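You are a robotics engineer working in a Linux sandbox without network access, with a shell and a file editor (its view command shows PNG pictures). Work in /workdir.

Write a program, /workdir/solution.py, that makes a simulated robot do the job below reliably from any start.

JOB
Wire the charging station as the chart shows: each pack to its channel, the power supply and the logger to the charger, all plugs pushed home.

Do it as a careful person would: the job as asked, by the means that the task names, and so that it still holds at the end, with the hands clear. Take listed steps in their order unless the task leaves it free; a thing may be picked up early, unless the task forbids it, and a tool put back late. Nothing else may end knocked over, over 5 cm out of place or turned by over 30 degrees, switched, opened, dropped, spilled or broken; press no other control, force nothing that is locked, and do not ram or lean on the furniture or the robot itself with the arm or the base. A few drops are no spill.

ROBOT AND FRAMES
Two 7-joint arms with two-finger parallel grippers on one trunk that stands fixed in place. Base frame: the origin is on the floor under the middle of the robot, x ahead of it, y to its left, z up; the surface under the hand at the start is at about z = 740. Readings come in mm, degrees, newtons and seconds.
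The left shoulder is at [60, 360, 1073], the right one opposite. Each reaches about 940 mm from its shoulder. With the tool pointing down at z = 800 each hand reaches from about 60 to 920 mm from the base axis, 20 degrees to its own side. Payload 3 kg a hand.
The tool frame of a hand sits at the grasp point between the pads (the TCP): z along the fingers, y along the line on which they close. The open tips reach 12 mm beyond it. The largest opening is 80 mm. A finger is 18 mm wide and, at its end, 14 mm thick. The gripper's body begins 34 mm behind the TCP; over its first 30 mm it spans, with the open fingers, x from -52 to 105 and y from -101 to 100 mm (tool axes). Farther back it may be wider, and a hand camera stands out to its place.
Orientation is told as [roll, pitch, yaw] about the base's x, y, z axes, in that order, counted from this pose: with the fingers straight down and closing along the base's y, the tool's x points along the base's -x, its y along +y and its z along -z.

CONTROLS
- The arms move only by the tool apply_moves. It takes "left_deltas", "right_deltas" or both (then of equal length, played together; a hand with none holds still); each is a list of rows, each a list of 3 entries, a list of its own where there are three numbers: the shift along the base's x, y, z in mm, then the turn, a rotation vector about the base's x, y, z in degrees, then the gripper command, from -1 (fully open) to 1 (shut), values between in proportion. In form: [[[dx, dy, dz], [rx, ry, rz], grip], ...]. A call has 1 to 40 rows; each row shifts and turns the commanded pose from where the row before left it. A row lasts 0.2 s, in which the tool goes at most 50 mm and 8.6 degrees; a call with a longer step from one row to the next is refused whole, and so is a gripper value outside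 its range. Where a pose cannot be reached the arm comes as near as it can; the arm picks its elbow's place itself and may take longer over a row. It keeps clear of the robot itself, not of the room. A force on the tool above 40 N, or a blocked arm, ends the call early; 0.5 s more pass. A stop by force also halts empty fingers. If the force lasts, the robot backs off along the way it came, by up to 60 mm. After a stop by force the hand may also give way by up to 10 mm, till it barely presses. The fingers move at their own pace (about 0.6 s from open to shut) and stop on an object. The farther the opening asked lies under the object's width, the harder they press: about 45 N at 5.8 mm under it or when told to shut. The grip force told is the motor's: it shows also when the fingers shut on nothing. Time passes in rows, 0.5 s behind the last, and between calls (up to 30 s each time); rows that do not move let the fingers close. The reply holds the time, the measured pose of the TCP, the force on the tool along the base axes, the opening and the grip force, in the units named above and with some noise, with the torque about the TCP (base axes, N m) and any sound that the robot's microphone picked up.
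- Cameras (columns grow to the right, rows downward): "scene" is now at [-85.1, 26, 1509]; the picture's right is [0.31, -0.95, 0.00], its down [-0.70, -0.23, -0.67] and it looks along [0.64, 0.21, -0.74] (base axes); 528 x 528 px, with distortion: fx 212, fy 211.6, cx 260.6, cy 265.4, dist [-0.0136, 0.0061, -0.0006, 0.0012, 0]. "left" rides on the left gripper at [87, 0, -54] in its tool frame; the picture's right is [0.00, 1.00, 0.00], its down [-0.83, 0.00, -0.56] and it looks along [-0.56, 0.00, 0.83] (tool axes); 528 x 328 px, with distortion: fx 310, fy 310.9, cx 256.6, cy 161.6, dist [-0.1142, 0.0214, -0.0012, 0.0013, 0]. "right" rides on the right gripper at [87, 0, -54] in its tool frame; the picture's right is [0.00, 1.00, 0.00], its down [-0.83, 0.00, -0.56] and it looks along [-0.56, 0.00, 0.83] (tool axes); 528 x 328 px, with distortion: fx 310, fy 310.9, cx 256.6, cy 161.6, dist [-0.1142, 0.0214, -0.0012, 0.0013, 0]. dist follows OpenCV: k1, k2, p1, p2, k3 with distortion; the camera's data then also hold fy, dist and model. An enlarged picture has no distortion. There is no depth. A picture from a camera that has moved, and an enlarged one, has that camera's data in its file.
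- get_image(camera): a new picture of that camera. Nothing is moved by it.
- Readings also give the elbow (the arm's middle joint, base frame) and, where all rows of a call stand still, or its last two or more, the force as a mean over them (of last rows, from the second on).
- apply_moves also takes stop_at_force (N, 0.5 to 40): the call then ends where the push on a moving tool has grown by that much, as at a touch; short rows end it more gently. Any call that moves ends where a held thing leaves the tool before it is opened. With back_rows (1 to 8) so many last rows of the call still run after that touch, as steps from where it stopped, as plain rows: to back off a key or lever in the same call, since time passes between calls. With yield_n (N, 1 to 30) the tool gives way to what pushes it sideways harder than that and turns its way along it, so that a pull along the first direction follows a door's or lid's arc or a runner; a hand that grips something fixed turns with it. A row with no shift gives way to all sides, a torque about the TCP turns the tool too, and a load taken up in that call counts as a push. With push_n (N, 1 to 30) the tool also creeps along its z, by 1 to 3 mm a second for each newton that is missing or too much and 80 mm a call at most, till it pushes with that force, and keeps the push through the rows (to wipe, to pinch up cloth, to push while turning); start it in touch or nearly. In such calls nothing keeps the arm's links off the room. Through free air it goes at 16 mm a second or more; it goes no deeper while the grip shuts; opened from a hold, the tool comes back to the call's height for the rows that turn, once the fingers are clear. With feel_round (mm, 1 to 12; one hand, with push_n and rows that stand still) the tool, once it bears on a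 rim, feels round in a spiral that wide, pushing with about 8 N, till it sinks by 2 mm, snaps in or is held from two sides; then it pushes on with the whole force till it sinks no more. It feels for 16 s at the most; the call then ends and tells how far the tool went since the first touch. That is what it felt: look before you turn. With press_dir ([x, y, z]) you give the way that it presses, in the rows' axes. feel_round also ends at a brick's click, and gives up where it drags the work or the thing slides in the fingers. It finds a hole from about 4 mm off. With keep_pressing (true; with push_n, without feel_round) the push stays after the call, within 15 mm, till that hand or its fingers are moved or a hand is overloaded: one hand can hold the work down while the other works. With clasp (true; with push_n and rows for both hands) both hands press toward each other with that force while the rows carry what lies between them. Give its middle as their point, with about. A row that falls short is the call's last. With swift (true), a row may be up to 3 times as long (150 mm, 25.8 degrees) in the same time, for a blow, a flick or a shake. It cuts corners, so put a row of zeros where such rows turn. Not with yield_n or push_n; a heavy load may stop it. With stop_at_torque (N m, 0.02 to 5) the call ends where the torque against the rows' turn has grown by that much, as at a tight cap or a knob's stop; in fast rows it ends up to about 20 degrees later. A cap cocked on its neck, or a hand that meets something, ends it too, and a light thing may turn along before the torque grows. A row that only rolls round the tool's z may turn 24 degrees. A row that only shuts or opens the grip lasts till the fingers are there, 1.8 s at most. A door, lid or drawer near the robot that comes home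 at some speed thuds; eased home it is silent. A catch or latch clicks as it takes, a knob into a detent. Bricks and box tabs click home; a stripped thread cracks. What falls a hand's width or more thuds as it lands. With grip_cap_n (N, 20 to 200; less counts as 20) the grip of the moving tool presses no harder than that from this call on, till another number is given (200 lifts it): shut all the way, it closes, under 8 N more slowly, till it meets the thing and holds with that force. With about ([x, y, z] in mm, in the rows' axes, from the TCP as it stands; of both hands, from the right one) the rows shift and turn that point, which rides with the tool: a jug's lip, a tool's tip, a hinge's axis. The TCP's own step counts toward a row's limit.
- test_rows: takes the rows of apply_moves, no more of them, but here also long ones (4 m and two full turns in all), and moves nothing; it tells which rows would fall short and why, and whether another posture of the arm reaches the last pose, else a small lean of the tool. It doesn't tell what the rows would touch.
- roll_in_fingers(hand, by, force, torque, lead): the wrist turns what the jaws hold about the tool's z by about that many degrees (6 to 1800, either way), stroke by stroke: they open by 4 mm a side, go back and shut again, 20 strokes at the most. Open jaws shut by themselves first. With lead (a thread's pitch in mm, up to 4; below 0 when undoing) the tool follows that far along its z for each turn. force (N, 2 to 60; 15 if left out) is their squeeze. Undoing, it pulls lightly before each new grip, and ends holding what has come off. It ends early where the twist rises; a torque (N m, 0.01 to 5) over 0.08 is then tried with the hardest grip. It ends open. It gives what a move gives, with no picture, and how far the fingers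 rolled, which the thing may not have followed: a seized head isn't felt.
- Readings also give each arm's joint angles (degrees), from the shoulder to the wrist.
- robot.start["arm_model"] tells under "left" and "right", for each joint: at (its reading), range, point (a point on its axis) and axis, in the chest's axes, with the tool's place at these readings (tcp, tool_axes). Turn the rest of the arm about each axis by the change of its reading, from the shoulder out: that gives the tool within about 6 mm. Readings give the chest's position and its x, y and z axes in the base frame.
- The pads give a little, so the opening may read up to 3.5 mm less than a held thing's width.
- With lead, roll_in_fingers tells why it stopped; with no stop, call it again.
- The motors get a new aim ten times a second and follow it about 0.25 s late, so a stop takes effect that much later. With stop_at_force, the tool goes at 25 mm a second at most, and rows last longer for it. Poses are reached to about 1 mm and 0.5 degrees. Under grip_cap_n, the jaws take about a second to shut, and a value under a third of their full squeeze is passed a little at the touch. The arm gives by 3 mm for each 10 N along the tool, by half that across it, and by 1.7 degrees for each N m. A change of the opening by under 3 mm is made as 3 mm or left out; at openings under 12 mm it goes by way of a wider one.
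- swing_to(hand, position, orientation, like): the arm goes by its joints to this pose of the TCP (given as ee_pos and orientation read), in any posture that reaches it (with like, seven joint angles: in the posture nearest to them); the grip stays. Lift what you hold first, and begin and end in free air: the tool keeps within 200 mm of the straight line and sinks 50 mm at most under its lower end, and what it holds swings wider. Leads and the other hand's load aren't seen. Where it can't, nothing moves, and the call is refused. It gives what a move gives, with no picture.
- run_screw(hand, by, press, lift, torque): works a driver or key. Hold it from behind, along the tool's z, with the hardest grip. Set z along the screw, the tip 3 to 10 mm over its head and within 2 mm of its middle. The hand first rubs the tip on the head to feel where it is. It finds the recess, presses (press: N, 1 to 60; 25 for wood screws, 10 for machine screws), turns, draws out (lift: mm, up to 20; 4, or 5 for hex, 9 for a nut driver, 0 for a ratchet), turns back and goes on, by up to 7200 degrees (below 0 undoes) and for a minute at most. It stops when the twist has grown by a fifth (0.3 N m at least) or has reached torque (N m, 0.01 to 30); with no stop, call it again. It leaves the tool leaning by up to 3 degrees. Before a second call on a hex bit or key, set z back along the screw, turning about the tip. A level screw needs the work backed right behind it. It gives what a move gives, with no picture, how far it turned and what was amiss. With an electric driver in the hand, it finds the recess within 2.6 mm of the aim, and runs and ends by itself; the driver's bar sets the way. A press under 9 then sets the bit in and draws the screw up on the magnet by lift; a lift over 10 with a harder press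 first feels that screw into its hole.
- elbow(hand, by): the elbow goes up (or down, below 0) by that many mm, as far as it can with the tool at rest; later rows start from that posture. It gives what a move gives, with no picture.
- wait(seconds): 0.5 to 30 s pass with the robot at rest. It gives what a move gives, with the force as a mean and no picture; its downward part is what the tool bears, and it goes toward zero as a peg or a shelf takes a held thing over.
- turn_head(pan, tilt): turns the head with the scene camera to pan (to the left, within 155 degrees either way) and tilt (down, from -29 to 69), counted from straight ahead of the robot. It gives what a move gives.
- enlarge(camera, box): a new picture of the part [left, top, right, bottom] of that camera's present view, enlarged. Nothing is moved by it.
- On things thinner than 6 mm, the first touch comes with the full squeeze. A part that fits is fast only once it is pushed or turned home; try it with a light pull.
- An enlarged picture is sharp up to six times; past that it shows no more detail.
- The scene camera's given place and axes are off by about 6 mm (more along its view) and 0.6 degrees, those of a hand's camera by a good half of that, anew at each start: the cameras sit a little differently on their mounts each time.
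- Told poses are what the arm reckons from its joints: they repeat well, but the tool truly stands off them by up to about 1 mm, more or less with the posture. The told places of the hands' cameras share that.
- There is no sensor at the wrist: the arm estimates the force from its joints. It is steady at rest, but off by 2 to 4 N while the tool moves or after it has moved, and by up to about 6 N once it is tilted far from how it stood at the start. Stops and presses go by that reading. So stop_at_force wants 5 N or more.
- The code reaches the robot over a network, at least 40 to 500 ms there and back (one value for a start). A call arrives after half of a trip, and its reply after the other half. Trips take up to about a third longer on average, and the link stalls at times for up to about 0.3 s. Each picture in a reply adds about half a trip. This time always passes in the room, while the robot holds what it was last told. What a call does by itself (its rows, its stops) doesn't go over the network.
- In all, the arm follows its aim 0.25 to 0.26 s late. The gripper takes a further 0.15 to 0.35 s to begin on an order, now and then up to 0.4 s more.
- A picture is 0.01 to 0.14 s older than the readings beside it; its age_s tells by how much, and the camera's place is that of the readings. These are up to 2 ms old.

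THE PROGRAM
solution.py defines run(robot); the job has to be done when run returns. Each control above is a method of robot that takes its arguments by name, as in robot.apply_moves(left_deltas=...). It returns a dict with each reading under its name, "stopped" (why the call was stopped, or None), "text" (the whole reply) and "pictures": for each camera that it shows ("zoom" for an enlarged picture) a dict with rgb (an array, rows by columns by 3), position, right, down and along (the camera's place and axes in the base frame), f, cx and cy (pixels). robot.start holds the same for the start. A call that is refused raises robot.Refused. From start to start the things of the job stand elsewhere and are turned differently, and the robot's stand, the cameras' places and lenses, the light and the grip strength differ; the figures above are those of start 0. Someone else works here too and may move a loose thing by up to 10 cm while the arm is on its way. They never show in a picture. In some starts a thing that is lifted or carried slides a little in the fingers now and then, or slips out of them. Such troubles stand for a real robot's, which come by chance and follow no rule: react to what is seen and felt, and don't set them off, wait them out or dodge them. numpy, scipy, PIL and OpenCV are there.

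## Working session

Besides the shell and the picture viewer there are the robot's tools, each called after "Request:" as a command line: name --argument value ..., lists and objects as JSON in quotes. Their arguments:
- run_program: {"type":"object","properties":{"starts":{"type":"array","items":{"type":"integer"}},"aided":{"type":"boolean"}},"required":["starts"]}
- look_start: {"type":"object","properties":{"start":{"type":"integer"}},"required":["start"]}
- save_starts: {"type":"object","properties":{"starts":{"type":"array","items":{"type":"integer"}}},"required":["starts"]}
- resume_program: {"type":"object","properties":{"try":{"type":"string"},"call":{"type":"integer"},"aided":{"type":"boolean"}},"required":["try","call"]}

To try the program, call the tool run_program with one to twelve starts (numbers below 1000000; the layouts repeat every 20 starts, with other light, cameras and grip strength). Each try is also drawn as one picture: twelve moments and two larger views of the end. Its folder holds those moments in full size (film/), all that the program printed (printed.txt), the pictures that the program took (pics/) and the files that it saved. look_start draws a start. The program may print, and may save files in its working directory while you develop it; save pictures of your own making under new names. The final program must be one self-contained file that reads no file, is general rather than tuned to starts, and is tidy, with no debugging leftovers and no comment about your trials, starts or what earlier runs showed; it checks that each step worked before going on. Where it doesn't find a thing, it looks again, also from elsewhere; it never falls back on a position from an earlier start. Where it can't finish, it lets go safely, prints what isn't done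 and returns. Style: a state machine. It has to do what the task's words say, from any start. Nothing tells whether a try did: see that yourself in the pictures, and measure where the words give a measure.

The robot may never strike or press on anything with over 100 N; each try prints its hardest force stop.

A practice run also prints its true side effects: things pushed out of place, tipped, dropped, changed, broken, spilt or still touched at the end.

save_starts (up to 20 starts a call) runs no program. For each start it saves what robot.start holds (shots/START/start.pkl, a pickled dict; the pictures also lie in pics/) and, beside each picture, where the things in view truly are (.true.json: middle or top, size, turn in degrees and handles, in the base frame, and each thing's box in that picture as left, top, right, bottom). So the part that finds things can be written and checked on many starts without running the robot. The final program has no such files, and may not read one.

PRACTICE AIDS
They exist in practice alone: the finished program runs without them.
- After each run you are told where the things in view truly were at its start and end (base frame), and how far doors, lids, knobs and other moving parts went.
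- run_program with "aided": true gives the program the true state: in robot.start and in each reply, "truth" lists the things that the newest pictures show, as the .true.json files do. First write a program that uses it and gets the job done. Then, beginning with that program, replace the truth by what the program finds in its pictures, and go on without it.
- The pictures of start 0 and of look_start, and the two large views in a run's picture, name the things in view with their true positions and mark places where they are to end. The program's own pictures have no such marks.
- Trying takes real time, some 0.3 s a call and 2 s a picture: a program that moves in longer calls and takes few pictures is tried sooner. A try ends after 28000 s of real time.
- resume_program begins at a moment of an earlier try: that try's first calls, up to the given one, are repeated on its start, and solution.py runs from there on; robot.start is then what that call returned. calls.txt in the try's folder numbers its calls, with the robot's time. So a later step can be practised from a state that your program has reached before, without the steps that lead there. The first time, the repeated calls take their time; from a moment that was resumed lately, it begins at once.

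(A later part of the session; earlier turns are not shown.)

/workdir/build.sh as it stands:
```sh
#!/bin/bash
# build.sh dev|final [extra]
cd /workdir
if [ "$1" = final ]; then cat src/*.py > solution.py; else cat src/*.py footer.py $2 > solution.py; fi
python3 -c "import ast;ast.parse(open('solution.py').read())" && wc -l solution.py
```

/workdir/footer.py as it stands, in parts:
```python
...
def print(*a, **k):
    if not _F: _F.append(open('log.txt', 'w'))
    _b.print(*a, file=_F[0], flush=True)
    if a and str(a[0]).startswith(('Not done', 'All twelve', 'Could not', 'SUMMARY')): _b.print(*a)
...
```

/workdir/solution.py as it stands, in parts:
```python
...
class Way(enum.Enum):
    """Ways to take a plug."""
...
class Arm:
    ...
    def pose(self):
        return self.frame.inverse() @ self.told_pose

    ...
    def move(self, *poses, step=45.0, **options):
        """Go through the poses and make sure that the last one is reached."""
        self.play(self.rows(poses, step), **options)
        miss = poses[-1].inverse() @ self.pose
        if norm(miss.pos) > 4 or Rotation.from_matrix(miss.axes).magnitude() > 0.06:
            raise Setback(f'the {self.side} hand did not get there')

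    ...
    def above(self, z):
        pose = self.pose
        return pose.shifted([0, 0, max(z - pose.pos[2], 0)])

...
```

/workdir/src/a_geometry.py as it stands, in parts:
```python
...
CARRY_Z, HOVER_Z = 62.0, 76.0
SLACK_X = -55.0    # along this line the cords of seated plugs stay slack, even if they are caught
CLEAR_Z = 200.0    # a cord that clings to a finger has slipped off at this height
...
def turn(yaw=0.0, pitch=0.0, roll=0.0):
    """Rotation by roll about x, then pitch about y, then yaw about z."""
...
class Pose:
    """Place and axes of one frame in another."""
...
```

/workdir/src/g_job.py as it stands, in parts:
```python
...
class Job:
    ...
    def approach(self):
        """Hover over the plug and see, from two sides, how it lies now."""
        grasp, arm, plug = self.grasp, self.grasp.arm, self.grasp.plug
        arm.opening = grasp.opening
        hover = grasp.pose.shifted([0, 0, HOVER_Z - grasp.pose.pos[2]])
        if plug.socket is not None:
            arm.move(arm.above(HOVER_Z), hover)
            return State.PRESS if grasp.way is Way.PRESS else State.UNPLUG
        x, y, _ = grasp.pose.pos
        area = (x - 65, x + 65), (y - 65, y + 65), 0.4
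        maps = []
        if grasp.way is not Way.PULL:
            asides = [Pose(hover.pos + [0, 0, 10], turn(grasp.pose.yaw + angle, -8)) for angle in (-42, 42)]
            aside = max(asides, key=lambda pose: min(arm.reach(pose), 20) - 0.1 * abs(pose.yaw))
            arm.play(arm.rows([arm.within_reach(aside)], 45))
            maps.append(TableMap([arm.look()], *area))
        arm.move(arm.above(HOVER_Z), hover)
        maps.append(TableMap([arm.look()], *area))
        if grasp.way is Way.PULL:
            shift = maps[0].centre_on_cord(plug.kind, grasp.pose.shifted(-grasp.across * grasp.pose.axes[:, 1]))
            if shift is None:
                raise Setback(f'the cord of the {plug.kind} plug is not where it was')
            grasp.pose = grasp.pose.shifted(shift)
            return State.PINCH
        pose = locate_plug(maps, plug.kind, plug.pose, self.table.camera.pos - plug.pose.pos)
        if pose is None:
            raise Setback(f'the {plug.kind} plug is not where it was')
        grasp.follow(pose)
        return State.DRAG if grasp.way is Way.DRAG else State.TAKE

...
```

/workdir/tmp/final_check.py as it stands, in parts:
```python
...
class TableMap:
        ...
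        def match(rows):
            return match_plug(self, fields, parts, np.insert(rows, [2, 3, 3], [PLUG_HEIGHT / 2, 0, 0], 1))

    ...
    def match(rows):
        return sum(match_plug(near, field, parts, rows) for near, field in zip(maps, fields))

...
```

```bash
cd /workdir && cat src/e_plan.py
```

```text
# --------------------------------------------------------------------------
# Planning
# --------------------------------------------------------------------------
class Grasp:
    """A way to take a plug: the hand's pose on it, the opening, and where the hand is to take it."""

    def __init__(self, plug, way, cost, pose, opening, end=None):
        self.plug, self.way, self.pose, self.opening, self.end = plug, way, pose, opening, end
        self.arm = None
        self.hold = pose.inverse() @ plug.pose      # the plug in the hand's frame
        self.across = 0.0                           # how far the hand is set beside a cord
        self.entry = None                           # offset at which the shut fingers come down between raised cords
        self.slide = None                           # the way to draw the plug out before lifting it
        self.crowded = False                        # raised cords may cling to the fingers
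        self.misses = 0                             # pushes that did not bring the plug home
        self.cost = cost + sum(1 + 6 * self.likeness(old) for old in plug.tries if old.way is way)

    def follow(self, pose):
        """Carry the grasp over to where the plug turns out to be, without tilting the hand too far."""
        hand = pose @ self.plug.pose.inverse() @ self.pose
        pitch = np.clip(hand.pitch, min(self.pose.pitch, -21), 8)
        rise = max(tip_drop(pitch) + 1 - hand.pos[2], 0)
        self.pose, self.plug.pose = Pose(hand.pos + [0, 0, rise], turn(hand.yaw, pitch)), pose
        self.hold = Pose([0, 0, -rise], turn(0, hand.pitch - pitch)) @ self.hold

    def likeness(self, other):
        return np.exp(-(norm(self.pose.pos - other.pose.pos) / 14) ** 2 - ((self.opening - other.opening) / 6) ** 2
                      - (wrap(self.pose.yaw - other.pose.yaw) / 25) ** 2)


def tip_drop(tilt):
    """How far the lowest edge of the fingers lies under the grasp point."""
    return FINGER_TIP * np.cos(np.radians(tilt)) + 9 * np.sin(np.radians(abs(tilt)))


def with_tips_at(pose, z):
    return pose.shifted([0, 0, z + tip_drop(pose.pitch) - pose.pos[2]])


ENTRIES = grid((0, -12, 12, -24, 24), range(-30, 31, 2), [0])


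def find_entry(obstacles, pose, opening, raised):
    """Where shut fingers can come down between raised cords, to push them aside: (cost, offset)."""
    x, y, z, play = obstacles.cords_around(pose, raised)
    lean = (z - SWEEP_Z) * np.tan(np.radians(-pose.pitch))

    def gaps(offsets, half_width):
        ahead = x - offsets[:, :1]
        return np.maximum(np.maximum(ahead, -ahead - lean) - 9, abs(y - offsets[:, 1:2]) - half_width) - CORD_RADIUS

    pushed = gaps(ENTRIES[:1] * 0, opening / 2 + FINGER)[0] < 0
    gap = gaps(ENTRIES, FINGER).min(1, initial=99)
    bending = (0.6 * norm(ENTRIES) + opening / 2) / (play[pushed].min(initial=999) + 8)
    costs = (1.5 + 0.03 * norm(ENTRIES) + 0.04 * abs(ENTRIES[:, 0]) + 0.5 * np.maximum(6 - gap, 0) + 3 * bending
             + 3 * ramp(z[pushed].min(initial=99) - SWEEP_Z, 6, 0) + 99 * ((gap < -1) | (bending > 1)))
    low = with_tips_at(pose, SWEEP_Z)
    for n in np.argsort(costs)[:12]:
        offset = turn(pose.yaw) @ ENTRIES[n]
        if costs[n] < 99 and all(obstacles.clearance(low.shifted(share * offset), 0)[0] == 0 for share in (1, 0.5)):
            return costs[n], offset
    return np.inf, None


def body_grasps(obstacles, plug, way):
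    """Grasps on the plug's body with their costs.

    Fingertips may stand on cords, but none may come between them; cords above the plug can be pushed aside first.
    """
    width = PLUG_SIZE[plug.kind][3]
    if way is Way.PLUG_IN:
        options = grid((0, -8, 8, -16, 16, -24, 24), (TILT, 21, 10), (-8, -11), (6, 3, 10), (0, -2.5, 2.5))
    else:
        options = grid((0, -15, 15, -30, 30, 180, 165, 195), (5, TILT, 24), (-5, -11, 1, 7), (6, 3, 10), [0])
    x, y, z = plug.pose.inverse()(obstacles.cords[obstacles.own > 30]).T
    overhung = (((x > 0) & (x < 23) & (abs(y) < width / 2 + 4) & (z > 4)).any()
                or obstacles.loose[obstacles.cells(plug.pose(grid((5, 11, 17), (-6, 0, 6), [0])))].max() > PLUG_HEIGHT + 1)
    others = obstacles.own > 14
    raised = others & (obstacles.cords[:, 2] > SWEEP_Z + 0.5)
    vain_sweeps = sum(old.entry is not None and norm(old.pose.pos - plug.pose.pos) < 50 for old in plug.tries)
    grasps = []
    for (askew, tilt, along, slack, across), sweep in itertools.product(options, (False, True)):
        skew = np.radians(abs(wrap(2 * askew) / 2))
        opening = round(width / np.cos(skew) + 18 * np.tan(skew) + 2 * (slack + abs(across)))
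        pose = Pose([*plug.pose([along, across, 0])[:2], tip_drop(tilt) + 1.0], turn(wrap(plug.pose.yaw + askew), -tilt))
        y, z, play = obstacles.cords_beside(pose, others & ~(raised & sweep))
        beyond = abs(y) - opening / 2
        nearest_raised, nearest = beyond[z > 6].min(initial=99), beyond.min(initial=99)
        least_play = play[(z > 6) & (beyond < FINGER + 1)].min(initial=999)
        if nearest_raised < 2 or least_play < 25 or abs(pose.yaw) > 125:
            continue
        rise, graze = obstacles.clearance(pose, opening)
        rise = max(rise, 3.3 * (nearest < FINGER + 2))
        highest = 5.3 - 9 * np.sin(np.radians(tilt)) - 1 if plug.kind == 'black' else 4.2
        if rise > highest:
            continue
        entry_cost, entry = find_entry(obstacles, pose, opening, raised) if sweep else (0, None)
        cost = (2 * rise / highest + 0.25 * graze + np.interp(nearest_raised, (2, 7, 14, 22), (8, 4, 2.5, 0))
                + 4 * ramp(least_play, 70, 25) + ramp(nearest, 21, 16) + 14 * skew ** 2 + 0.2 * abs(slack - 6)
                + 0.15 * abs(across) + 0.08 * abs(tilt - options[0, 1]) + 0.12 * abs(along - options[0, 2])
                + 2 * bool(plug.beneath) + entry_cost + 7 * sweep * min(vain_sweeps, 2))
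        if cost < np.inf:
            grasp = Grasp(plug, way, cost, pose.shifted([0, 0, rise]), opening)
            square = Pose(plug.pose([along, 0, grasp.pose.pos[2] - PLUG_HEIGHT / 2]),
                          turn(plug.pose.yaw + 180 * round(askew / 180), -tilt))
            grasp.hold, grasp.entry = square.inverse() @ plug.pose, entry
            grasp.crowded = sweep or overhung or nearest_raised < 22
            if overhung and along < 0:
                grasp.slide = -32 * plug.pose.axes[:, 0]
            grasps.append(grasp)
    return grasps


def spot_costs(obstacles, plug, places):
    """How bad each place would be for this plug to lie in."""
    x, y = places[..., 0], places[..., 1]
    return (np.interp(obstacles.room[obstacles.cells(places)], (0, 12, 20, 34), (16, 12, 4, 0))
            + 0.15 * np.maximum(x + 75, 0) + 0.05 * np.maximum(-190 - x, 0) + 0.2 * np.maximum(abs(y) - 335, 0)
            + 0.006 * abs(y - SOCKET_Y[plug.goal]) + 0.01 * norm(places - plug.pose.pos)
            + 0.03 * np.maximum(norm(places - plug.mate.tail) - 220, 0))


def best_pull(obstacles, plug, i):
    """The best way to draw a plug into the open by point i of its cord: (cost, shift of the hand)."""
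    cord = plug.cord
    ahead = cord[i - 2] - cord[i + 2]
    heading = np.degrees(np.arctan2(ahead[1], ahead[0]))
    pulls = np.array([length * turn(direction)[:, 0] for length in (40, 60, 80, 105)
                      for direction in (heading + 180, heading + 155, heading + 205, 180, 150, 210, 115, 245)])
    chain = np.repeat(np.vstack([cord[i::-max(2, i // 8)], plug.pose.pos])[None], len(pulls), 0)
    links = norm(np.diff(chain[0], axis=0))
    raised = obstacles.cords[(obstacles.cords[:, 2] > 9) & (obstacles.play < 999), :2]
    gaps, shares = np.full(len(pulls), 99.0), np.linspace(0.125, 1, 8)
    for share in shares:
        chain[:, 0] = cord[i] + share * pulls
        for n, link in enumerate(links):
            toward = chain[:, n + 1] - chain[:, n]
            chain[:, n + 1] = chain[:, n] + toward * (link / norm(toward))[:, None]
        gaps = np.minimum(gaps, norm(chain[:, :1, :2] - raised).min(1, initial=99) + np.maximum(25 - share * norm(pulls), 0))
    nose, (x, y, _) = chain[:, -1] - chain[:, -2], chain[:, 0].T
    strain = norm(chain[:, 0] - plug.mate.tail) - (CORD_LENGTH - STRIDE * i - 30)
    costs = (spot_costs(obstacles, plug, chain[:, -1]) + 2 * np.arctan2(nose[:, 1], nose[:, 0]) ** 2 + 7 * ramp(gaps, 14, 3)
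             + 0.2 * np.maximum(TABLE_FRONT + 40 - x, 0) + 0.3 * np.maximum(x + 70, 0) + 0.2 * np.maximum(abs(y) - 350, 0)
             + np.maximum(strain, 0) * (0.1 if plug.mate.socket is None else 1))
    for end in obstacles.loops:
        hooked = norm((cord[i] + shares[:, None, None] * pulls)[..., None, :2] - end.cord[:, :2]).min((0, 2)) < 18
        spanned = norm(chain[:, 0] - end.tail) + norm(chain[:, 0] - end.mate.tail)
        costs += 0.3 * hooked * np.maximum(spanned - (CORD_LENGTH - 68), 0)
    return costs.min(), pulls[costs.argmin()]


def cord_grasps(obstacles, plug):
    """Grasps on the cord behind the plug, each with the pull that brings the plug into the open."""
    cord, grasps = plug.cord, []
    for i in range(2, min(len(cord) - 3, 62), 2):
        if cord[i, 2] > 9:
            continue
        ahead = cord[i - 2] - cord[i + 2]
        heading = np.degrees(np.arctan2(ahead[1], ahead[0]))
        pull_cost, pull = best_pull(obstacles, plug, i)
        for askew, tilt, (opening, across) in itertools.product(
                (0, -15, 15), (0, 12), ((13, 0), (12, -3), (12, 3), (26, -8), (26, 8))):
            axes = turn(wrap(2 * (heading + askew)) / 2, -tilt)
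            opening += round(0.3 * abs(askew))
            pose = Pose([*cord[i, :2], tip_drop(tilt) + 0.4] + across * axes[:, 1], axes)
            others = abs(obstacles.own - STRIDE * i) > 24
            y, z, play = obstacles.cords_beside(pose, others)
            beyond, low = abs(y) - opening / 2, z < SWEEP_Z + 0.5
            along = low & (beyond < -2.5)
            overlap = FINGER + CORD_RADIUS - beyond[low & ~along].min(initial=99)
            if overlap > 2.5 or (play[along] < 999).any():
                continue
            rise, graze = obstacles.clearance(pose, opening)
            cost = (7 + 0.6 * pull_cost + 0.25 * graze + np.interp(overlap, (-5, 0, 2.5), (0, 2, 6)) + 3 * along.any()
                    + 0.05 * abs(askew) + 0.05 * tilt + 0.3 * abs(across) + 0.012 * STRIDE * i + 99 * rise)
            entry = None
            if (beyond[~low] < FINGER + 4).any():
                entry_cost, entry = find_entry(obstacles, pose, opening, others & (obstacles.cords[:, 2] > SWEEP_Z + 0.5))
                cost += entry_cost + 3
            if cost < 40:
                end = Pose(pose.pos + pull, turn(pose.yaw - np.clip(pose.yaw / 2, -15, 15), -tilt))
                grasps.append(Grasp(plug, Way.PULL, cost, pose, opening, end))
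                grasps[-1].entry, grasps[-1].across = entry, across
    return grasps


def drags(obstacles, plug):
    """Ways to draw a plug into the open under the shut fingertips, where there is no room to take it."""
    raised = (obstacles.own > 14) & (obstacles.cords[:, 2] > SWEEP_Z + 0.5)
    grasps = []
    for yaw, across, direction, length in grid((0, -12, 12), (0, -7, 7), (180, 155, 205, 125, 235, 95, 265), (60, 36)):
        axes, way = turn(yaw, -TILT), turn(direction)[:, 0]
        pose = Pose(plug.pose([-4, 0, PLUG_HEIGHT / 2]) - 4 * way - axes @ [-9, across, -FINGER_TIP], axes)
        path = [pose.shifted(share * length * way + [0, 0, 1]) for share in np.linspace(0, 1, 4)]
        if any(obstacles.clearance(point, 0)[0] > 0 for point in path):
            continue
        beside = [obstacles.cords_beside(point, raised) for point in path]
        plays = [play[abs(y) < FINGER + 4].min(initial=np.inf) for y, _, play in beside]
        entry_cost, entry = find_entry(obstacles, pose, 0, raised) if plays[0] < np.inf else (0, None)
        cost = (12 + 0.5 * spot_costs(obstacles, plug, plug.pose.pos + 0.8 * length * way) + 0.05 * abs(yaw) + 0.2 * abs(across)
                + entry_cost + sum(np.interp(plays, (25, 70, 999, 1000), (20, 2, 1, 0))) + 4 * bool(plug.beneath))
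        if cost < np.inf:
            grasps.append(Grasp(plug, Way.DRAG, cost, pose, 0, path[-1]))
            grasps[-1].entry, grasps[-1].slide = entry, length * way
    return grasps


def choose_arm(grasps, arms, goal_of):
    """The cheapest of the grasps that an arm can reach, both on the table and at its goal."""
    best = None
    for grasp in sorted(grasps, key=lambda grasp: grasp.cost):
        if best and grasp.cost > best.cost:
            break
        poses = (grasp.pose, goal_of(grasp))
        margin, arm = max(((min(arm.reach(pose) for pose in poses), arm) for arm in arms), key=lambda pair: pair[0])
        grasp.cost += 0.04 * max(35 - margin, 0)
        if margin > 5 and (best is None or grasp.cost < best.cost):
            grasp.arm, best = arm, grasp
    return best


def find_spot(obstacles, plug, arm, arms):
    """The best place within this arm's reach to lay a plug down for the next grasp: (cost, place)."""
    spots = grid(range(-210, -59, 10), range(-340, 341, 10), [PLUG_HEIGHT / 2])
    costs = spot_costs(obstacles, plug, spots)
    for n in np.flatnonzero(costs < costs.min() + 10) if obstacles.lying else ():
        cord = likely_cord(Pose(spots[n], np.eye(3)), plug.mate.pose)[:30]
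        costs[n] += 10 * ramp(min(gap_to(cord, other) for other in obstacles.lying), 40, 15)
    upright = Pose([-8, 0, 9], turn(0, -TILT))
    inserter = max(arms, key=lambda other: other.reach(seated_pose(plug.goal) @ upright))
    n = next((n for n in np.argsort(costs) if min(a.reach(upright.shifted(spots[n])) for a in (arm, inserter)) > 30), 0)
    return costs[n], spots[n]


def plan_grasp(table, plugs, plug, arms):
    """The best way to bring this plug nearer to its socket, or None."""
    obstacles = Obstacles(table, plugs, plug)
    if not plug.seen:
        return choose_arm(cord_grasps(obstacles, plug), arms, lambda grasp: grasp.end)
    seat = seated_pose(plug.goal)
    plans = [choose_arm(body_grasps(obstacles, plug, Way.PLUG_IN), arms, lambda grasp: seat @ grasp.hold.inverse())]
    if plans[0] is None or plans[0].cost > 7:
        shifts = body_grasps(obstacles, plug, Way.SHIFT)
        for arm in arms:
            cost, spot = find_spot(obstacles, plug, arm, arms)
            options = [copy.copy(grasp) for grasp in shifts]
            for grasp in options:
                backward = grasp.hold.axes[0, 0] < 0
                grasp.end = Pose(spot, turn(np.copysign(70, plug.pose.yaw) * backward)) @ grasp.hold.inverse()
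                grasp.cost += 7 + 0.6 * cost + 4 * backward
            plans.append(choose_arm(options, [arm], lambda grasp: grasp.end))
        plans.append(choose_arm(cord_grasps(obstacles, plug) + drags(obstacles, plug), arms, lambda grasp: grasp.end))
    return min(filter(None, plans), key=lambda plan: plan.cost, default=None)


def likely_cord(first, second):
    """Roughly how the cord will come to lie between two plugs at these poses."""
    tails = np.array([pose([-25, 0, 0]) for pose in (first, second)]) * [1, 1, 0]
    span = tails[0] - tails[1]
    side = np.array([0, np.copysign(1, span[1]), 0])
    back = np.cross(span, [0, 0, 1]) * -side[1] / max(norm(span), 1) - [1, 0, 0]
    back /= norm(back)
    bend = tails.mean(0) + back * np.sqrt(max((0.46 * CORD_LENGTH) ** 2 - (norm(span) / 2) ** 2, 900))
    across = np.cross([0, 0, 1], back) * -side[1]
    s = np.linspace(0, 1, 30)[:, None]
    legs = [(1 - s) ** 3 * tail + 3 * s * (1 - s) ** 2 * (tail - 65 * pose.axes[:, 0])
            + 3 * s ** 2 * (1 - s) * (bend + 40 * sign * across) + s ** 3 * bend
            for tail, pose, sign in zip(tails, (first, second), (1, -1))]
    for leg, pose in zip(legs, (first, second)):
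        leg[:, 2] = hanging_height(pose, norm(leg - leg[0]))
    return np.vstack([legs[0], legs[1][::-1]])


def gap_to(cord, plug):
    """Distance from a plug's body to a cord, as seen from above."""
    return norm(cord[:, None, :2] - plug.pose(grid((-15, -5, 5), [0], [0]))[:, :2]).min()


def most_in_the_way(plugs, plug):
    """The seated plug whose cord comes nearest to a loose plug, or None.

    Where taking one out has not helped, it is another's turn, and nearness to the last grasp counts too.
    """
    in_vain = [other for other in plugs if other.made_room_for is plug]
    places = [grasp.pose.pos for grasp in plug.tries[-1:] if in_vain]
    gaps = {}
    for other in plugs:
        if other.socket is not None:
            cord = np.vstack([other.pose.pos, other.cord[:40]])
            gap = min([gap_to(cord, plug)] + [norm((cord - place)[:, :2]).min() for place in places])
            if gap < 35:
                gaps[other] = gap + 35 * (other in in_vain)
    return min(gaps, key=gaps.get, default=None)


def burial(cord, plug):
    """How much a raised cord along these points hinders the grasp of a plug.

    It is hard to push aside close to the sockets, and far from them, where it comes down to the table.
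    """
    x = plug.pose.pos[0]
    gap = gap_to(cord, plug) - 16 * ramp(x, -60, -30)
    return np.interp(x, (-160, -120, -65, -35), (6.5, 3.5, 3.5, 8)) * np.interp(gap, (8, 20, 32, 48), (1, 0.7, 0.2, 0))


def side_of(plug):
    """1 for the left end of a lead, -1 for the right one: so plugged in, the cord has no loop."""
    if not plug.whole:
        return np.copysign(1, plug.mate.pose.inverse()(plug.pose.pos)[1] - plug.pose.inverse()(plug.mate.pose.pos)[1])
    steps = np.diff(np.vstack([plug.pose.pos, plug.cord[2:-2:2], plug.mate.pose.pos]), axis=0)
    return np.copysign(1, wrap(np.diff(np.degrees(np.arctan2(steps[:, 1], steps[:, 0])))).sum())


def future_cord(lead, goals, moved):
    """The cord from a lead's first end to its second, once these plugs were plugged in."""
    if lead[0].whole and not moved:
        return lead[0].cord
    return likely_cord(*(seated_pose(goals[end]) if end in moved else end.pose for end in lead))


def swing(plug, goals):
    """How much a loose mate swings round and creeps forward when this plug goes to its socket."""
    ahead, aside, _ = abs(socket_place(goals[plug]) - plug.pose.pos)
    return ramp(aside, 70, 170) + 0.3 * ramp(ahead, 60, 130)


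def parting(lead, other, goals):
    """How hard two leads would pull at each other if they were linked, from 0 to 1."""
    return ramp(abs(sum(SOCKET_Y[goals[a]] - SOCKET_Y[goals[b]] for a, b in zip(lead, other))) / 2, 150, 320)


def own_cost(order, goals):
    """Cost of plugging in the loose ends of one lead in this order."""
    if len(order) < 2:
        return 0
    first, second = order
    apart = (SOCKET_Y[goals[first]] - second.pose.pos[1]) * side_of(first)
    return (9 * ramp(apart, 25, -15) + 0.02 * max(apart - 200, 0) + 3 * swing(first, goals) * ramp(second.pose.pos[0], -130, -60)
            + burial(likely_cord(seated_pose(goals[first]), second.pose)[:20], second))


def move_cost(plug, lead, goals, moved, cord):
    """What another lead adds to the cost of plugging in a plug, once these of its ends were moved and it lies along cord."""
    socket_y = SOCKET_Y[goals[plug]]
    loose = [end for end in lead if end.socket is None and end not in moved]
    if moved:
        crossed = plug.cord is not None and norm(cord[:, None, :2] - plug.cord[:, :2]).min() < 8
        hindrance = burial(cord, plug)
    else:
        crossed = max(plug.under[end] for end in lead)
        hindrance = max(7 * bool(plug.beneath & set(lead)), burial(cord, plug) * (0.3 if len(loose) == 2 else 1))
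    hindrance += sum(5 * ramp(norm(end.pose.pos - plug.pose.pos), 38, 22) for end in loose)
    travel = 0.5 + 0.5 * ramp(abs(socket_y - plug.pose.pos[1]), 20, 200)
    first, last = sorted(((plug.pose.pos[1] + plug.mate.pose.pos[1]) / 2, (socket_y + SOCKET_Y[goals[plug.mate]]) / 2))
    ploughed = ramp(min(last, cord[:, 1].max()) - max(first, cord[:, 1].min()), -20, 60)
    return (hindrance + crossed * travel * (0.5 + 3.5 * len(loose) + 6 * parting((plug, plug.mate), lead, goals))
            + 1.2 * ploughed * len(loose) + 1.2 * (len(loose) == 1))


def pair_costs(pair, goals):
    """A function that tells what two leads cost each other when their loose ends are plugged in in some order.

    A lead that is moved stays under the other as often as it was; any new crossing has it on top.
    What is left over in crossings of both kinds links the two leads.
    """
    @functools.lru_cache(None)
    def cord(k, moved):
        return future_cord(pair[k], goals, moved)

    @functools.lru_cache(None)
    def step(plug, k, moved):
        return move_cost(plug, pair[k], goals, moved, cord(k, moved))

    @functools.lru_cache(None)
    def crossing_sum(*moved):
        return crossings(cord(0, moved[0]), cord(1, moved[1])).sum()

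    def cost(order):
        under = [pair[0][0].threading[pair[1][0]], -pair[1][0].threading[pair[0][0]]]
        moved, total = [frozenset(), frozenset()], 0
        for plug in order:
            other = int(plug in pair[0])
            total += step(plug, other, moved[other])
            if plug.mate.socket is None and not moved[1 - other]:
                total += 4 * swing(plug, goals) * sum(ramp(norm(end.pose.pos - plug.mate.pose.pos), 55, 28)
                                                      for end in set(pair[other]) - moved[other] if end.socket is None)
            moved[1 - other] |= {plug}
            under[other] = crossing_sum(*moved) - under[1 - other]
        links = (abs(under[0]) + abs(under[1]) - abs(sum(under))) / 2
        return total + links * (7 + 25 * parting(*pair, goals))

    return cost


def share_sockets(leads, partner):
    """All ways to give the leads their sockets, the left end to the left one: (cost, goal of each plug)."""
    fresh = [(a, b) if side_of(a) > 0 else (b, a) for a, b in leads if a.socket is None and b.socket is None]
    settled = {}
    for end in itertools.chain(*leads):
        if end.socket is not None:
            settled.update({end: end.socket, end.mate: partner[end.socket]})
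    free = [pair for pair in partner.items() if pair[0] < pair[1] and pair[0] not in settled.values()]
    for share in itertools.permutations(free, len(fresh)):
        if all(lead[0].kind == SOCKET_KIND[pair[0]] for lead, pair in zip(fresh, share)):
            goals = dict(zip(itertools.chain(*fresh), itertools.chain(*share)))
            cost = sum(0.6 * ((end.pose.pos[1] - SOCKET_Y[goal]) / 100) ** 2 for end, goal in goals.items())
            yield cost, {**settled, **goals}


def order_tables(leads, loose, goals):
    """For each lead and each two leads: the numbers of their loose ends, and the cost of each order of these."""
    groups = [(lead, lambda order: own_cost(order, goals)) for lead in leads]
    groups += [(a + b, pair_costs((a, b), goals)) for a, b in itertools.combinations(leads, 2)]
    for plugs, cost in groups:
        ends = [end for end in plugs if end in loose]
        if ends:
            table = np.zeros((len(ends),) * len(ends))
            for order in itertools.permutations(range(len(ends))):
                table[order] = cost([ends[n] for n in order])
            yield [loose.index(end) for end in ends], table


def improve_order(tables, order):
    """Swap stretches of an order, all but its first plug, for as long as that helps: (cost, order)."""
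    count = len(order)
    cuts = itertools.combinations(range(1, count + 1), 3)
    swaps = np.array([range(count)] + [np.r_[:i, j:k, i:j, k:count] for i, j, k in cuts])
    while True:
        turns = np.argsort(order[swaps])
        costs = sum(table[tuple(np.argsort(turns[:, ends]).T)] for ends, table in tables)
        if costs.min() > costs[0] - 1e-6:
            return costs[0], order
        order = order[swaps[costs.argmin()]]


def rank_plugs(leads, partner):
    """Search the orders of plugging in, for the one that tangles and buries least.

    Returns, for each loose plug, the cost of the whole job when it goes next, and the goals for that case.
    """
    loose = [end for lead in leads for end in lead if end.socket is None]
    options, best = {}, (np.inf, np.arange(len(loose)))
    shares = sorted(share_sockets(leads, partner), key=lambda share: share[0])
    for cost, goals in [share for share in shares if share[0] < shares[0][0] + 8]:
        tables = list(order_tables(leads, loose, goals))
        for attempt, first in itertools.product(range(3), range(len(loose))):
            rest = best[1] if attempt == 2 else np.random.default_rng(attempt).permutation(len(loose))
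            total, order = improve_order(tables, np.r_[first, rest[rest != first]])
            best = min(best, (cost + total, order), key=lambda found: found[0])
            if cost + total < options.get(first, [np.inf])[0]:
                options[first] = cost + total, loose[first], goals
    return sorted(options.values(), key=lambda option: option[0])


def plan_next(table, plugs, partner, arms):
    """The grasp that serves the whole job best, or None."""
    leads = [(a, b) for a, b in itertools.combinations(plugs, 2) if a.mate is b and a.pose and b.pose]
    least, best = np.inf, None
    for total, plug, goals in rank_plugs(leads, partner):
        plug.goal = goals[plug]
        total += 1.2 * len(plug.tries) + 6 * (not plug.seen) + 15 * plug.waiting
        if total < least and plug.cord is not None and len(plug.tries) < MOST_TRIES:
            grasp = plan_grasp(table, plugs, plug, arms)
            if grasp and total + 0.3 * grasp.cost < least:
                least, best = total + 0.3 * grasp.cost, grasp
    return best


def misplaced(plugs, partner):
    """The seated plugs that join, or are bound to join, sockets that do not belong together."""
    owner = {plug.socket: plug for plug in plugs if plug.socket is not None}
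    return [plug for socket, plug in owner.items()
            if plug.mate.socket not in (None, partner[socket]) or owner.get(partner[socket], plug.mate) is not plug.mate]
```

```bash
cd /workdir && for s in 125 187; do echo "== $s"; awk '/stops so far: [0-9]+/{match($0,/stops so far: [0-9]+/); s=substr($0,RSTART,RLENGTH); if(s!=p){print NR; p=s}}' runs/034_start$s/log.txt | while read n; do sed -n "$((n-7)),$((n+3))p" runs/034_start$s/log.txt | cut -c1-260; echo --; done; done
```

```text
== 125
   c97 t162.6 l n10 [-140.8  444.4  290.6] y0 p0.2 w 49.9 F [-1.9, 1.0, -1.5] J 37 -29 -62 139 -30 60 -5   
   c98 t164.0 ELBOW {'hand': 'left', 'by': 240} [36.9, 421.0, 1392.9] [459.5, 569.0, 1029.9] J [14.0, -17.8, -40.4, 139.8, -14.1, 55.0, -16.7] None ['left hand out of reach, approached as far as the arm can: row 1']
CHOOSE @c100
    rank 2a>4:53.8 3b>5:58.0 0a>9:63.6 3a>1:63.7 5a>0:75.9 1b>9:80.5
    0a:(-128,-197,-12) 0b:(-118,-150,-12)C 1a:(-21,-258,-17) 1b:(-37,-305,-20)C 2a:(-19,99,18) 2b:S2 3a:(-141,272,29) 3b:(-118,230,29) 4a:S11 4b:S8 5a:(-112,1,2) 5b:(-106,-96,-12)
    -> 2a yellow PLUG_IN goal 4 left cost 2.5 [-27.1  96.   16.4] yaw 2 tilt 21 open 35  SLIDE 
APPROACH @c100
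   c101 t170.3 l n11 [-28.6  99.1  86.7] y-40 p-7.8 w 35.1 F [-1.8, 2.4, -0.8] J 32 22 -15 135 26 19 -45  stopped in row 11 (left hand): the force on the tool passed its limit at 40 N (the reading ['stops so far: 1, the hardest at 40 N', 'stopped in row 11 (le
   c103 t172.7 l n8 [-26.7  96.   76. ] y2 p-21.2 w 35.1 F [0.0, -0.2, -1.9] J 42 26 -17 139 43 -4 -14   ['stops so far: 1, the hardest at 40 N']
    near yellow [-20.7  98.    6. ] 18 shift [-1.2 -0.5] 0 q 1 
TAKE @c104
--
   c254 t502.5 r n11 [ -86.  -246.8   75.2] y-46 p-0.0 w 12.5 F [0.3, -2.2, 0.4] J 28 21 -1 134 1 24 73   ['stops so far: 1, the hardest at 40 N']
PINCH @c255
   c256 t503.9 r n2 [ -86.  -247.2   75.3] y-46 p-0.0 w 0.0 F [-0.3, -2.1, 0.7] J 28 21 -1 134 1 24 73   ['stops so far: 1, the hardest at 40 N']
   c257 t507.7 r n16 [ -87.1 -248.5   25.6] y-46 p-0.0 w 0.0 F [0.6, 0.2, 1.0] J 28 29 -1 133 1 18 73 {'stop_at_force': 8}  ['stops so far: 1, the hardest at 40 N']
   c258 t509.1 r n2 [ -87.1 -248.5   25.6] y-46 p-0.0 w 13.0 F [1.5, -0.4, 1.7] J 28 29 -0 133 1 18 73   ['stops so far: 1, the hardest at 40 N']
   c259 t510.4 r n4 [ -87.1 -248.6   17.8] y-46 p-0.0 w 13.0 F [0.2, -0.7, 2.1] J 28 30 -1 133 1 18 73 {'stop_at_force': 8}  ['stops so far: 1, the hardest at 40 N']
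   c260 t512.7 r n12 [ -87.5 -248.6   12.2] y-46 p-0.0 w 13.0 F [-0.7, -1.6, 2.6] J 28 31 -1 132 1 17 73 {'stop_at_force': 6} stopped in row 8 (right hand): the force on the tool changed by as much as was asked; the  ['stops so far: 1, the hardest at 40 N', "s
   c261 t513.6 r n2 [ -87.8 -248.6   12.4] y-46 p-0.0 w 10.1 F [0.0, -1.0, 0.5] J 28 31 -0 133 1 17 73  stopped in row 1 (right hand): the force on the tool passed its limit at 40 N (the reading ['stops so far: 2, the hardest at 40 N', 'stopped in row 1 (right
PINCH: the fingers did not get a clean hold of the yellow lead
RECOVER @c261
   c262 t514.6 r n2 [ -87.7 -248.7   12.4] y-46 p-0.0 w 23.9 F [0.3, -1.3, 0.5] J 28 31 -0 133 1 17 73   ['stops so far: 2, the hardest at 40 N']
--
    0a:S9 0b:S7 1a:S6 1b:(-29,-286,-44) 2a:S4 2b:S2 3a:S1 3b:S5 4a:S11 4b:S8 5a:S0 5b:S3
    -> 1b yellow PULL goal 10 right cost 12.2 [-111.3 -208.5   12.4] yaw -34 tilt -0 open 13 [-163.2 -178.5   12.4]  
APPROACH @c281
   c282 t562.9 r n11 [-111.7 -208.4   76.2] y-34 p-0.1 w 13.0 F [-0.6, -0.5, 1.9] J 33 21 0 135 -1 25 68   ['stops so far: 2, the hardest at 40 N']
PINCH @c283
   c284 t566.4 r n14 [-111.2 -209.1   17.4] y-34 p-0.0 w 13.0 F [-0.5, 0.3, 2.7] J 32 30 0 133 -0 17 67 {'stop_at_force': 8}  ['stops so far: 2, the hardest at 40 N']
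   c285 t568.9 r n12 [-111.7 -209.    12.1] y-34 p-0.0 w 13.0 F [0.2, -1.7, 1.7] J 32 30 0 133 -0 16 67 {'stop_at_force': 6} stopped in row 10 (right hand): the force on the tool changed by as much as was asked; the ['stops so far: 2, the hardest at 40 N', "st
   c286 t569.9 r n2 [-112.6 -209.9   12.1] y-34 p-0.1 w 11.2 F [-0.7, 0.3, 1.6] J 33 30 0 133 -0 17 67  stopped in row 1 (right hand): the force on the tool passed its limit at 40 N (the reading ['stops so far: 3, the hardest at 40 N', 'stopped in row 1 (right
PINCH: the fingers did not get a clean hold of the yellow lead
RECOVER @c286
   c287 t571.0 r n2 [-112.6 -210.    12.1] y-34 p-0.1 w 24.2 F [-0.2, -0.9, 1.5] J 33 30 0 133 -0 17 67   ['stops so far: 3, the hardest at 40 N']
--
== 187
   c215 t422.8 r n12 [-169.2 -141.8   86.7] y-10 p-8.2 w 40.2 F [0.8, 0.9, -1.9] J 37 27 -1 124 -14 24 58   
   c217 t425.2 r n8 [-168.9 -141.    75.8] y-52 p-15.1 w 40.2 F [-1.1, -1.7, -1.6] J 54 31 -15 119 -14 33 104   
    near yellow [-162.3 -143.2    6. ] -36 shift [-1.   0.5] -0 q 1 
TAKE @c218
   c219 t429.9 r n17 [-170.4 -140.4   18.1] y-53 p-15.1 w 40.2 F [-0.8, -2.3, 0.2] J 53 38 -15 117 -13 27 106 {'stop_at_force': 8}  
   c220 t431.5 r n2 [-170.3 -140.4   18.2] y-52 p-15.1 w 16.4 F [-0.6, -1.6, 0.0] J 53 38 -15 117 -13 27 106   
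GAUGE @c220
   c221 t433.0 r n11 [-160.2 -141.6   62.4] y-47 p-14.9 w 17.2 F [-0.4, 0.0, -1.9] J 52 33 -14 118 -14 30 99  stopped in row 6 (right hand): the force on the tool passed its limit at 40 N (the reading ['stops so far: 1, the hardest at 40 N', 'stopped in row 6 
GAUGE: the right hand did not get there
RECOVER @c221
   c222 t434.0 r n2 [-159.8 -142.    62.3] y-47 p-15.0 w 17.2 F [-2.2, -2.3, -1.4] J 52 33 -14 118 -15 30 99 {'stop_at_force': 15}  ['stops so far: 1, the hardest at 40 N']
--
```

```bash
cd /workdir && cat > t40.py <<'E'
import glob,re
for f in sorted(glob.glob('runs/02[6-9]_*/log.txt')+glob.glob('runs/03[04]_*/log.txt')):
    st=None; L=open(f).read().splitlines()
    for i,l in enumerate(L):
        m=re.match(r'([A-Z_]+) @c',l)
        if m: st=m.group(1)
        if 'passed its limit' in l:
            m=re.match(r'\s*(c\d+) t\S+ (.*?) F \[.*?\] J ([-\d ]+)(.*)',l)
            r=re.search(r'stopped in row (\d+)',l)
            print(f.split('/')[1],st,m.group(1),m.group(2),'J',m.group(3),'row',r.group(1) if r else None, 'saf' if 'stop_at_force' in l else '')
E
python3 t40.py
```

```text
026_start84 TAKE c254 l n2 [-103.4  -10.6   14.7] y-66 p-15.0 w 16.5 J 9 38 15 123 10 10 -56   row 1 
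026_start85 APPROACH c101 l n11 [-28.6 102.2  86.4] y-40 p-7.5 w 35.1 J 34 22 -17 135 28 20 -48   row 11 
026_start88 TAKE c86 r n18 [ -60.8 -187.2   14.5] y22 p-14.8 w 28.5 J 29 36 -1 128 -32 2 39  row 18 saf
026_start89 DRAG c358 l n25 [-92.1  37.3  25.6] y-1 p-14.8 w 10.0 J 40 37 -15 126 26 6 2  row 14 
026_start91 TAKE c154 l n2 [-53.9 194.   15. ] y16 p-14.7 w 20.6 J 41 51 -33 110 55 20 -15   row 1 
026_start91 PINCH c253 l n13 [-166.6  265.6   13. ] y-17 p-0.0 w 13.0 J 1 32 -3 130 6 18 -25  row 7 saf
026_start95 TAKE c103 l n17 [ -48.3 -303.5   22.2] y-42 p-21.0 w 29.3 J 21 46 16 109 -55 9 42  row 13 saf
026_start95 TAKE c215 l n2 [-68.7  -5.4  28.6] y33 p-20.9 w 14.2 J -103 -44 138 136 67 8 11   row 1 
027_start107 TAKE c144 l n8 [-69.6 178.   26.7] y10 p-14.9 w 28.8 J 36 39 -23 125 52 9 -21  row 3 saf
027_start90 DRAG c330 r n25 [ -65.1 -119.6   27. ] y1 p-15.2 w 6.4 J 20 47 12 101 -41 24 63  row 16 
027_start93 INSERT c353 r n31 [ -19.9 -223.9   55.9] y0 p-14.9 w 15.6 J 16 36 7 116 -35 18 53  row 17 saf
028_start100 INSERT c59 l n31 [-24.9  59.9  50.6] y-1 p-15.4 w 16.0 J 33 45 -21 106 24 18 -4  row 14 saf
028_start106 APPROACH c116 l n11 [-24.7 111.5  85.7] y-39 p-7.0 w 30.4 J 42 30 -29 123 37 28 -54   row 11 
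028_start109 DRAG c297 l n16 [-81.7  43.   23.4] y-13 p-9.9 w 1.9 J 22 36 -2 123 3 12 4  row 11 
028_start109 DRAG c309 l n16 [-76.8  35.9  25.3] y4 p-11.6 w 0.0 J 34 37 -12 122 11 12 18  row 6 
028_start109 DRAG c402 l n26 [-155.4  151.9   26.2] y-1 p-15.1 w 0.0 J 36 31 -14 135 76 1 -52  row 15 
028_start109 DRAG c441 l n26 [-99.7  27.   25.6] y18 p-15.0 w 10.1 J 148 -54 -127 118 -88 45 97  row 5 
028_start109 DRAG c454 l n26 [-126.2   25.4   25.7] y3 p-9.4 w 4.0 J 29 32 -7 129 -4 10 32  row 19 
028_start115 TAKE c135 l n2 [-92.  109.4  18.8] y-34 p-15.1 w 15.8 J -20 29 11 147 -41 -8 -4   row 1 
028_start115 TAKE c156 l n18 [-135.5   22.7   14.7] y-57 p-15.1 w 28.6 J -16 28 24 154 -6 -10 -46  row 18 saf
028_start115 TAKE c193 l n2 [-69.8  25.2  24.7] y-22 p-5.7 w 0.0 J 10 26 3 142 -3 6 -7   row 1 
028_start96 APPROACH c48 r n15 [-29.6 -52.4  85.1] y46 p-6.8 w 29.0 J 30 59 5 64 -3 50 -12   row 15 
028_start96 PINCH c245 r n12 [-201.7 -221.8   13.1] y8 p-0.0 w 13.2 J 20 35 7 123 -11 22 28  row 7 saf
029_start111 TAKE c238 l n18 [-190.2  245.6   15.3] y-28 p-14.7 w 32.3 J -18 31 18 141 19 -4 -52  row 18 saf
030_start122 TAKE c419 l n2 [-136.7   52.5   14.5] y-34 p-15.1 w 16.3 J 13 33 9 135 17 -2 -32   row 1 
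030_start130 TAKE c183 r n2 [-98.2 -51.2  15.2] y-42 p-15.0 w 16.0 J 43 51 -2 90 -21 39 100   row 1 
030_start138 DRAG c264 l n25 [-229.1  224.4   14.2] y-3 p-14.9 w 2.0 J -15 29 23 155 35 -20 -33  row 25 
030_start167 INSERT c384 l n10 [-23.6  17.7  44.5] y0 p-16.1 w 16.1 J 30 40 -10 113 2 12 22  row 10 
030_start167 TAKE c455 l n8 [-72.7  35.2  25. ] y-10 p-5.0 w 22.9 J 14 37 5 117 -11 21 18  row 4 saf
030_start167 DRAG c481 l n25 [-61.2   5.6  26.6] y7 p-12.3 w 9.9 J 38 40 -14 116 10 14 24  row 17 
034_start125 APPROACH c101 l n11 [-28.6  99.1  86.7] y-40 p-7.8 w 35.1 J 32 22 -15 135 26 19 -45   row 11 
034_start125 PINCH c261 r n2 [ -87.8 -248.6   12.4] y-46 p-0.0 w 10.1 J 28 31 -0 133 1 17 73   row 1 
034_start125 PINCH c286 r n2 [-112.6 -209.9   12.1] y-34 p-0.1 w 11.2 J 33 30 0 133 -0 17 67   row 1 
034_start187 GAUGE c221 r n11 [-160.2 -141.6   62.4] y-47 p-14.9 w 17.2 J 52 33 -14 118 -14 30 99   row 6 
```

```bash
cd /workdir && python3 - <<'E'
p='src/g_job.py'; s=open(p).read()
old="""        maps = []
        if grasp.way is not Way.PULL:
            asides = [Pose(hover.pos + [0, 0, 10], turn(grasp.pose.yaw + angle, -8)) for angle in (-42, 42)]
"""
new="""        high, maps = Pose([x, y, TURNING_Z], hover.axes), []
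        if grasp.way is not Way.PULL:
            asides = [Pose(high.pos, turn(grasp.pose.yaw + angle, -8)) for angle in (-42, 42)]
"""
assert old in s; s=s.replace(old,new)
old="""        arm.move(arm.above(HOVER_Z), hover)
        maps.append("""
new="""        arm.move(high, hover)
        maps.append("""
assert old in s; s=s.replace(old,new)
open(p,'w').write(s)
p='src/a_geometry.py'; s=open(p).read()
old="SLACK_X = -55.0 "
new="TURNING_Z = 94.0   # at this height the fingertips pass over the charger\nSLACK_X = -55.0 "
assert old in s; s=s.replace(old,new)
open(p,'w').write(s)
E
./build.sh final && sed -n '/def approach/,/return State.DRAG/p' solution.py && grep -nE "open\(|pickle|imwrite|truth|_EXTRA|start[0-9]" solution.py; python3 -m pyflakes solution.py 2>/dev/null; python3 -c "import solution"
```

```text
2117 solution.py
    def approach(self):
        """Hover over the plug and see, from two sides, how it lies now."""
        grasp, arm, plug = self.grasp, self.grasp.arm, self.grasp.plug
        arm.opening = grasp.opening
        hover = grasp.pose.shifted([0, 0, HOVER_Z - grasp.pose.pos[2]])
        if plug.socket is not None:
            arm.move(arm.above(HOVER_Z), hover)
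            return State.PRESS if grasp.way is Way.PRESS else State.UNPLUG
        x, y, _ = grasp.pose.pos
        area = (x - 65, x + 65), (y - 65, y + 65), 0.4
        high, maps = Pose([x, y, TURNING_Z], hover.axes), []
        if grasp.way is not Way.PULL:
            asides = [Pose(high.pos, turn(grasp.pose.yaw + angle, -8)) for angle in (-42, 42)]
            aside = max(asides, key=lambda pose: min(arm.reach(pose), 20) - 0.1 * abs(pose.yaw))
            arm.play(arm.rows([arm.within_reach(aside)], 45))
            maps.append(TableMap([arm.look()], *area))
        arm.move(high, hover)
        maps.append(TableMap([arm.look()], *area))
        if grasp.way is Way.PULL:
            shift = maps[0].centre_on_cord(plug.kind, grasp.pose.shifted(-grasp.across * grasp.pose.axes[:, 1]))
            if shift is None:
                raise Setback(f'the cord of the {plug.kind} plug is not where it was')
            grasp.pose = grasp.pose.shifted(shift)
            return State.PINCH
        pose = locate_plug(maps, plug.kind, plug.pose, self.table.camera.pos - plug.pose.pos)
        if pose is None:
            raise Setback(f'the {plug.kind} plug is not where it was')
        grasp.follow(pose)
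        return State.DRAG if grasp.way is Way.DRAG else State.TAKE
```

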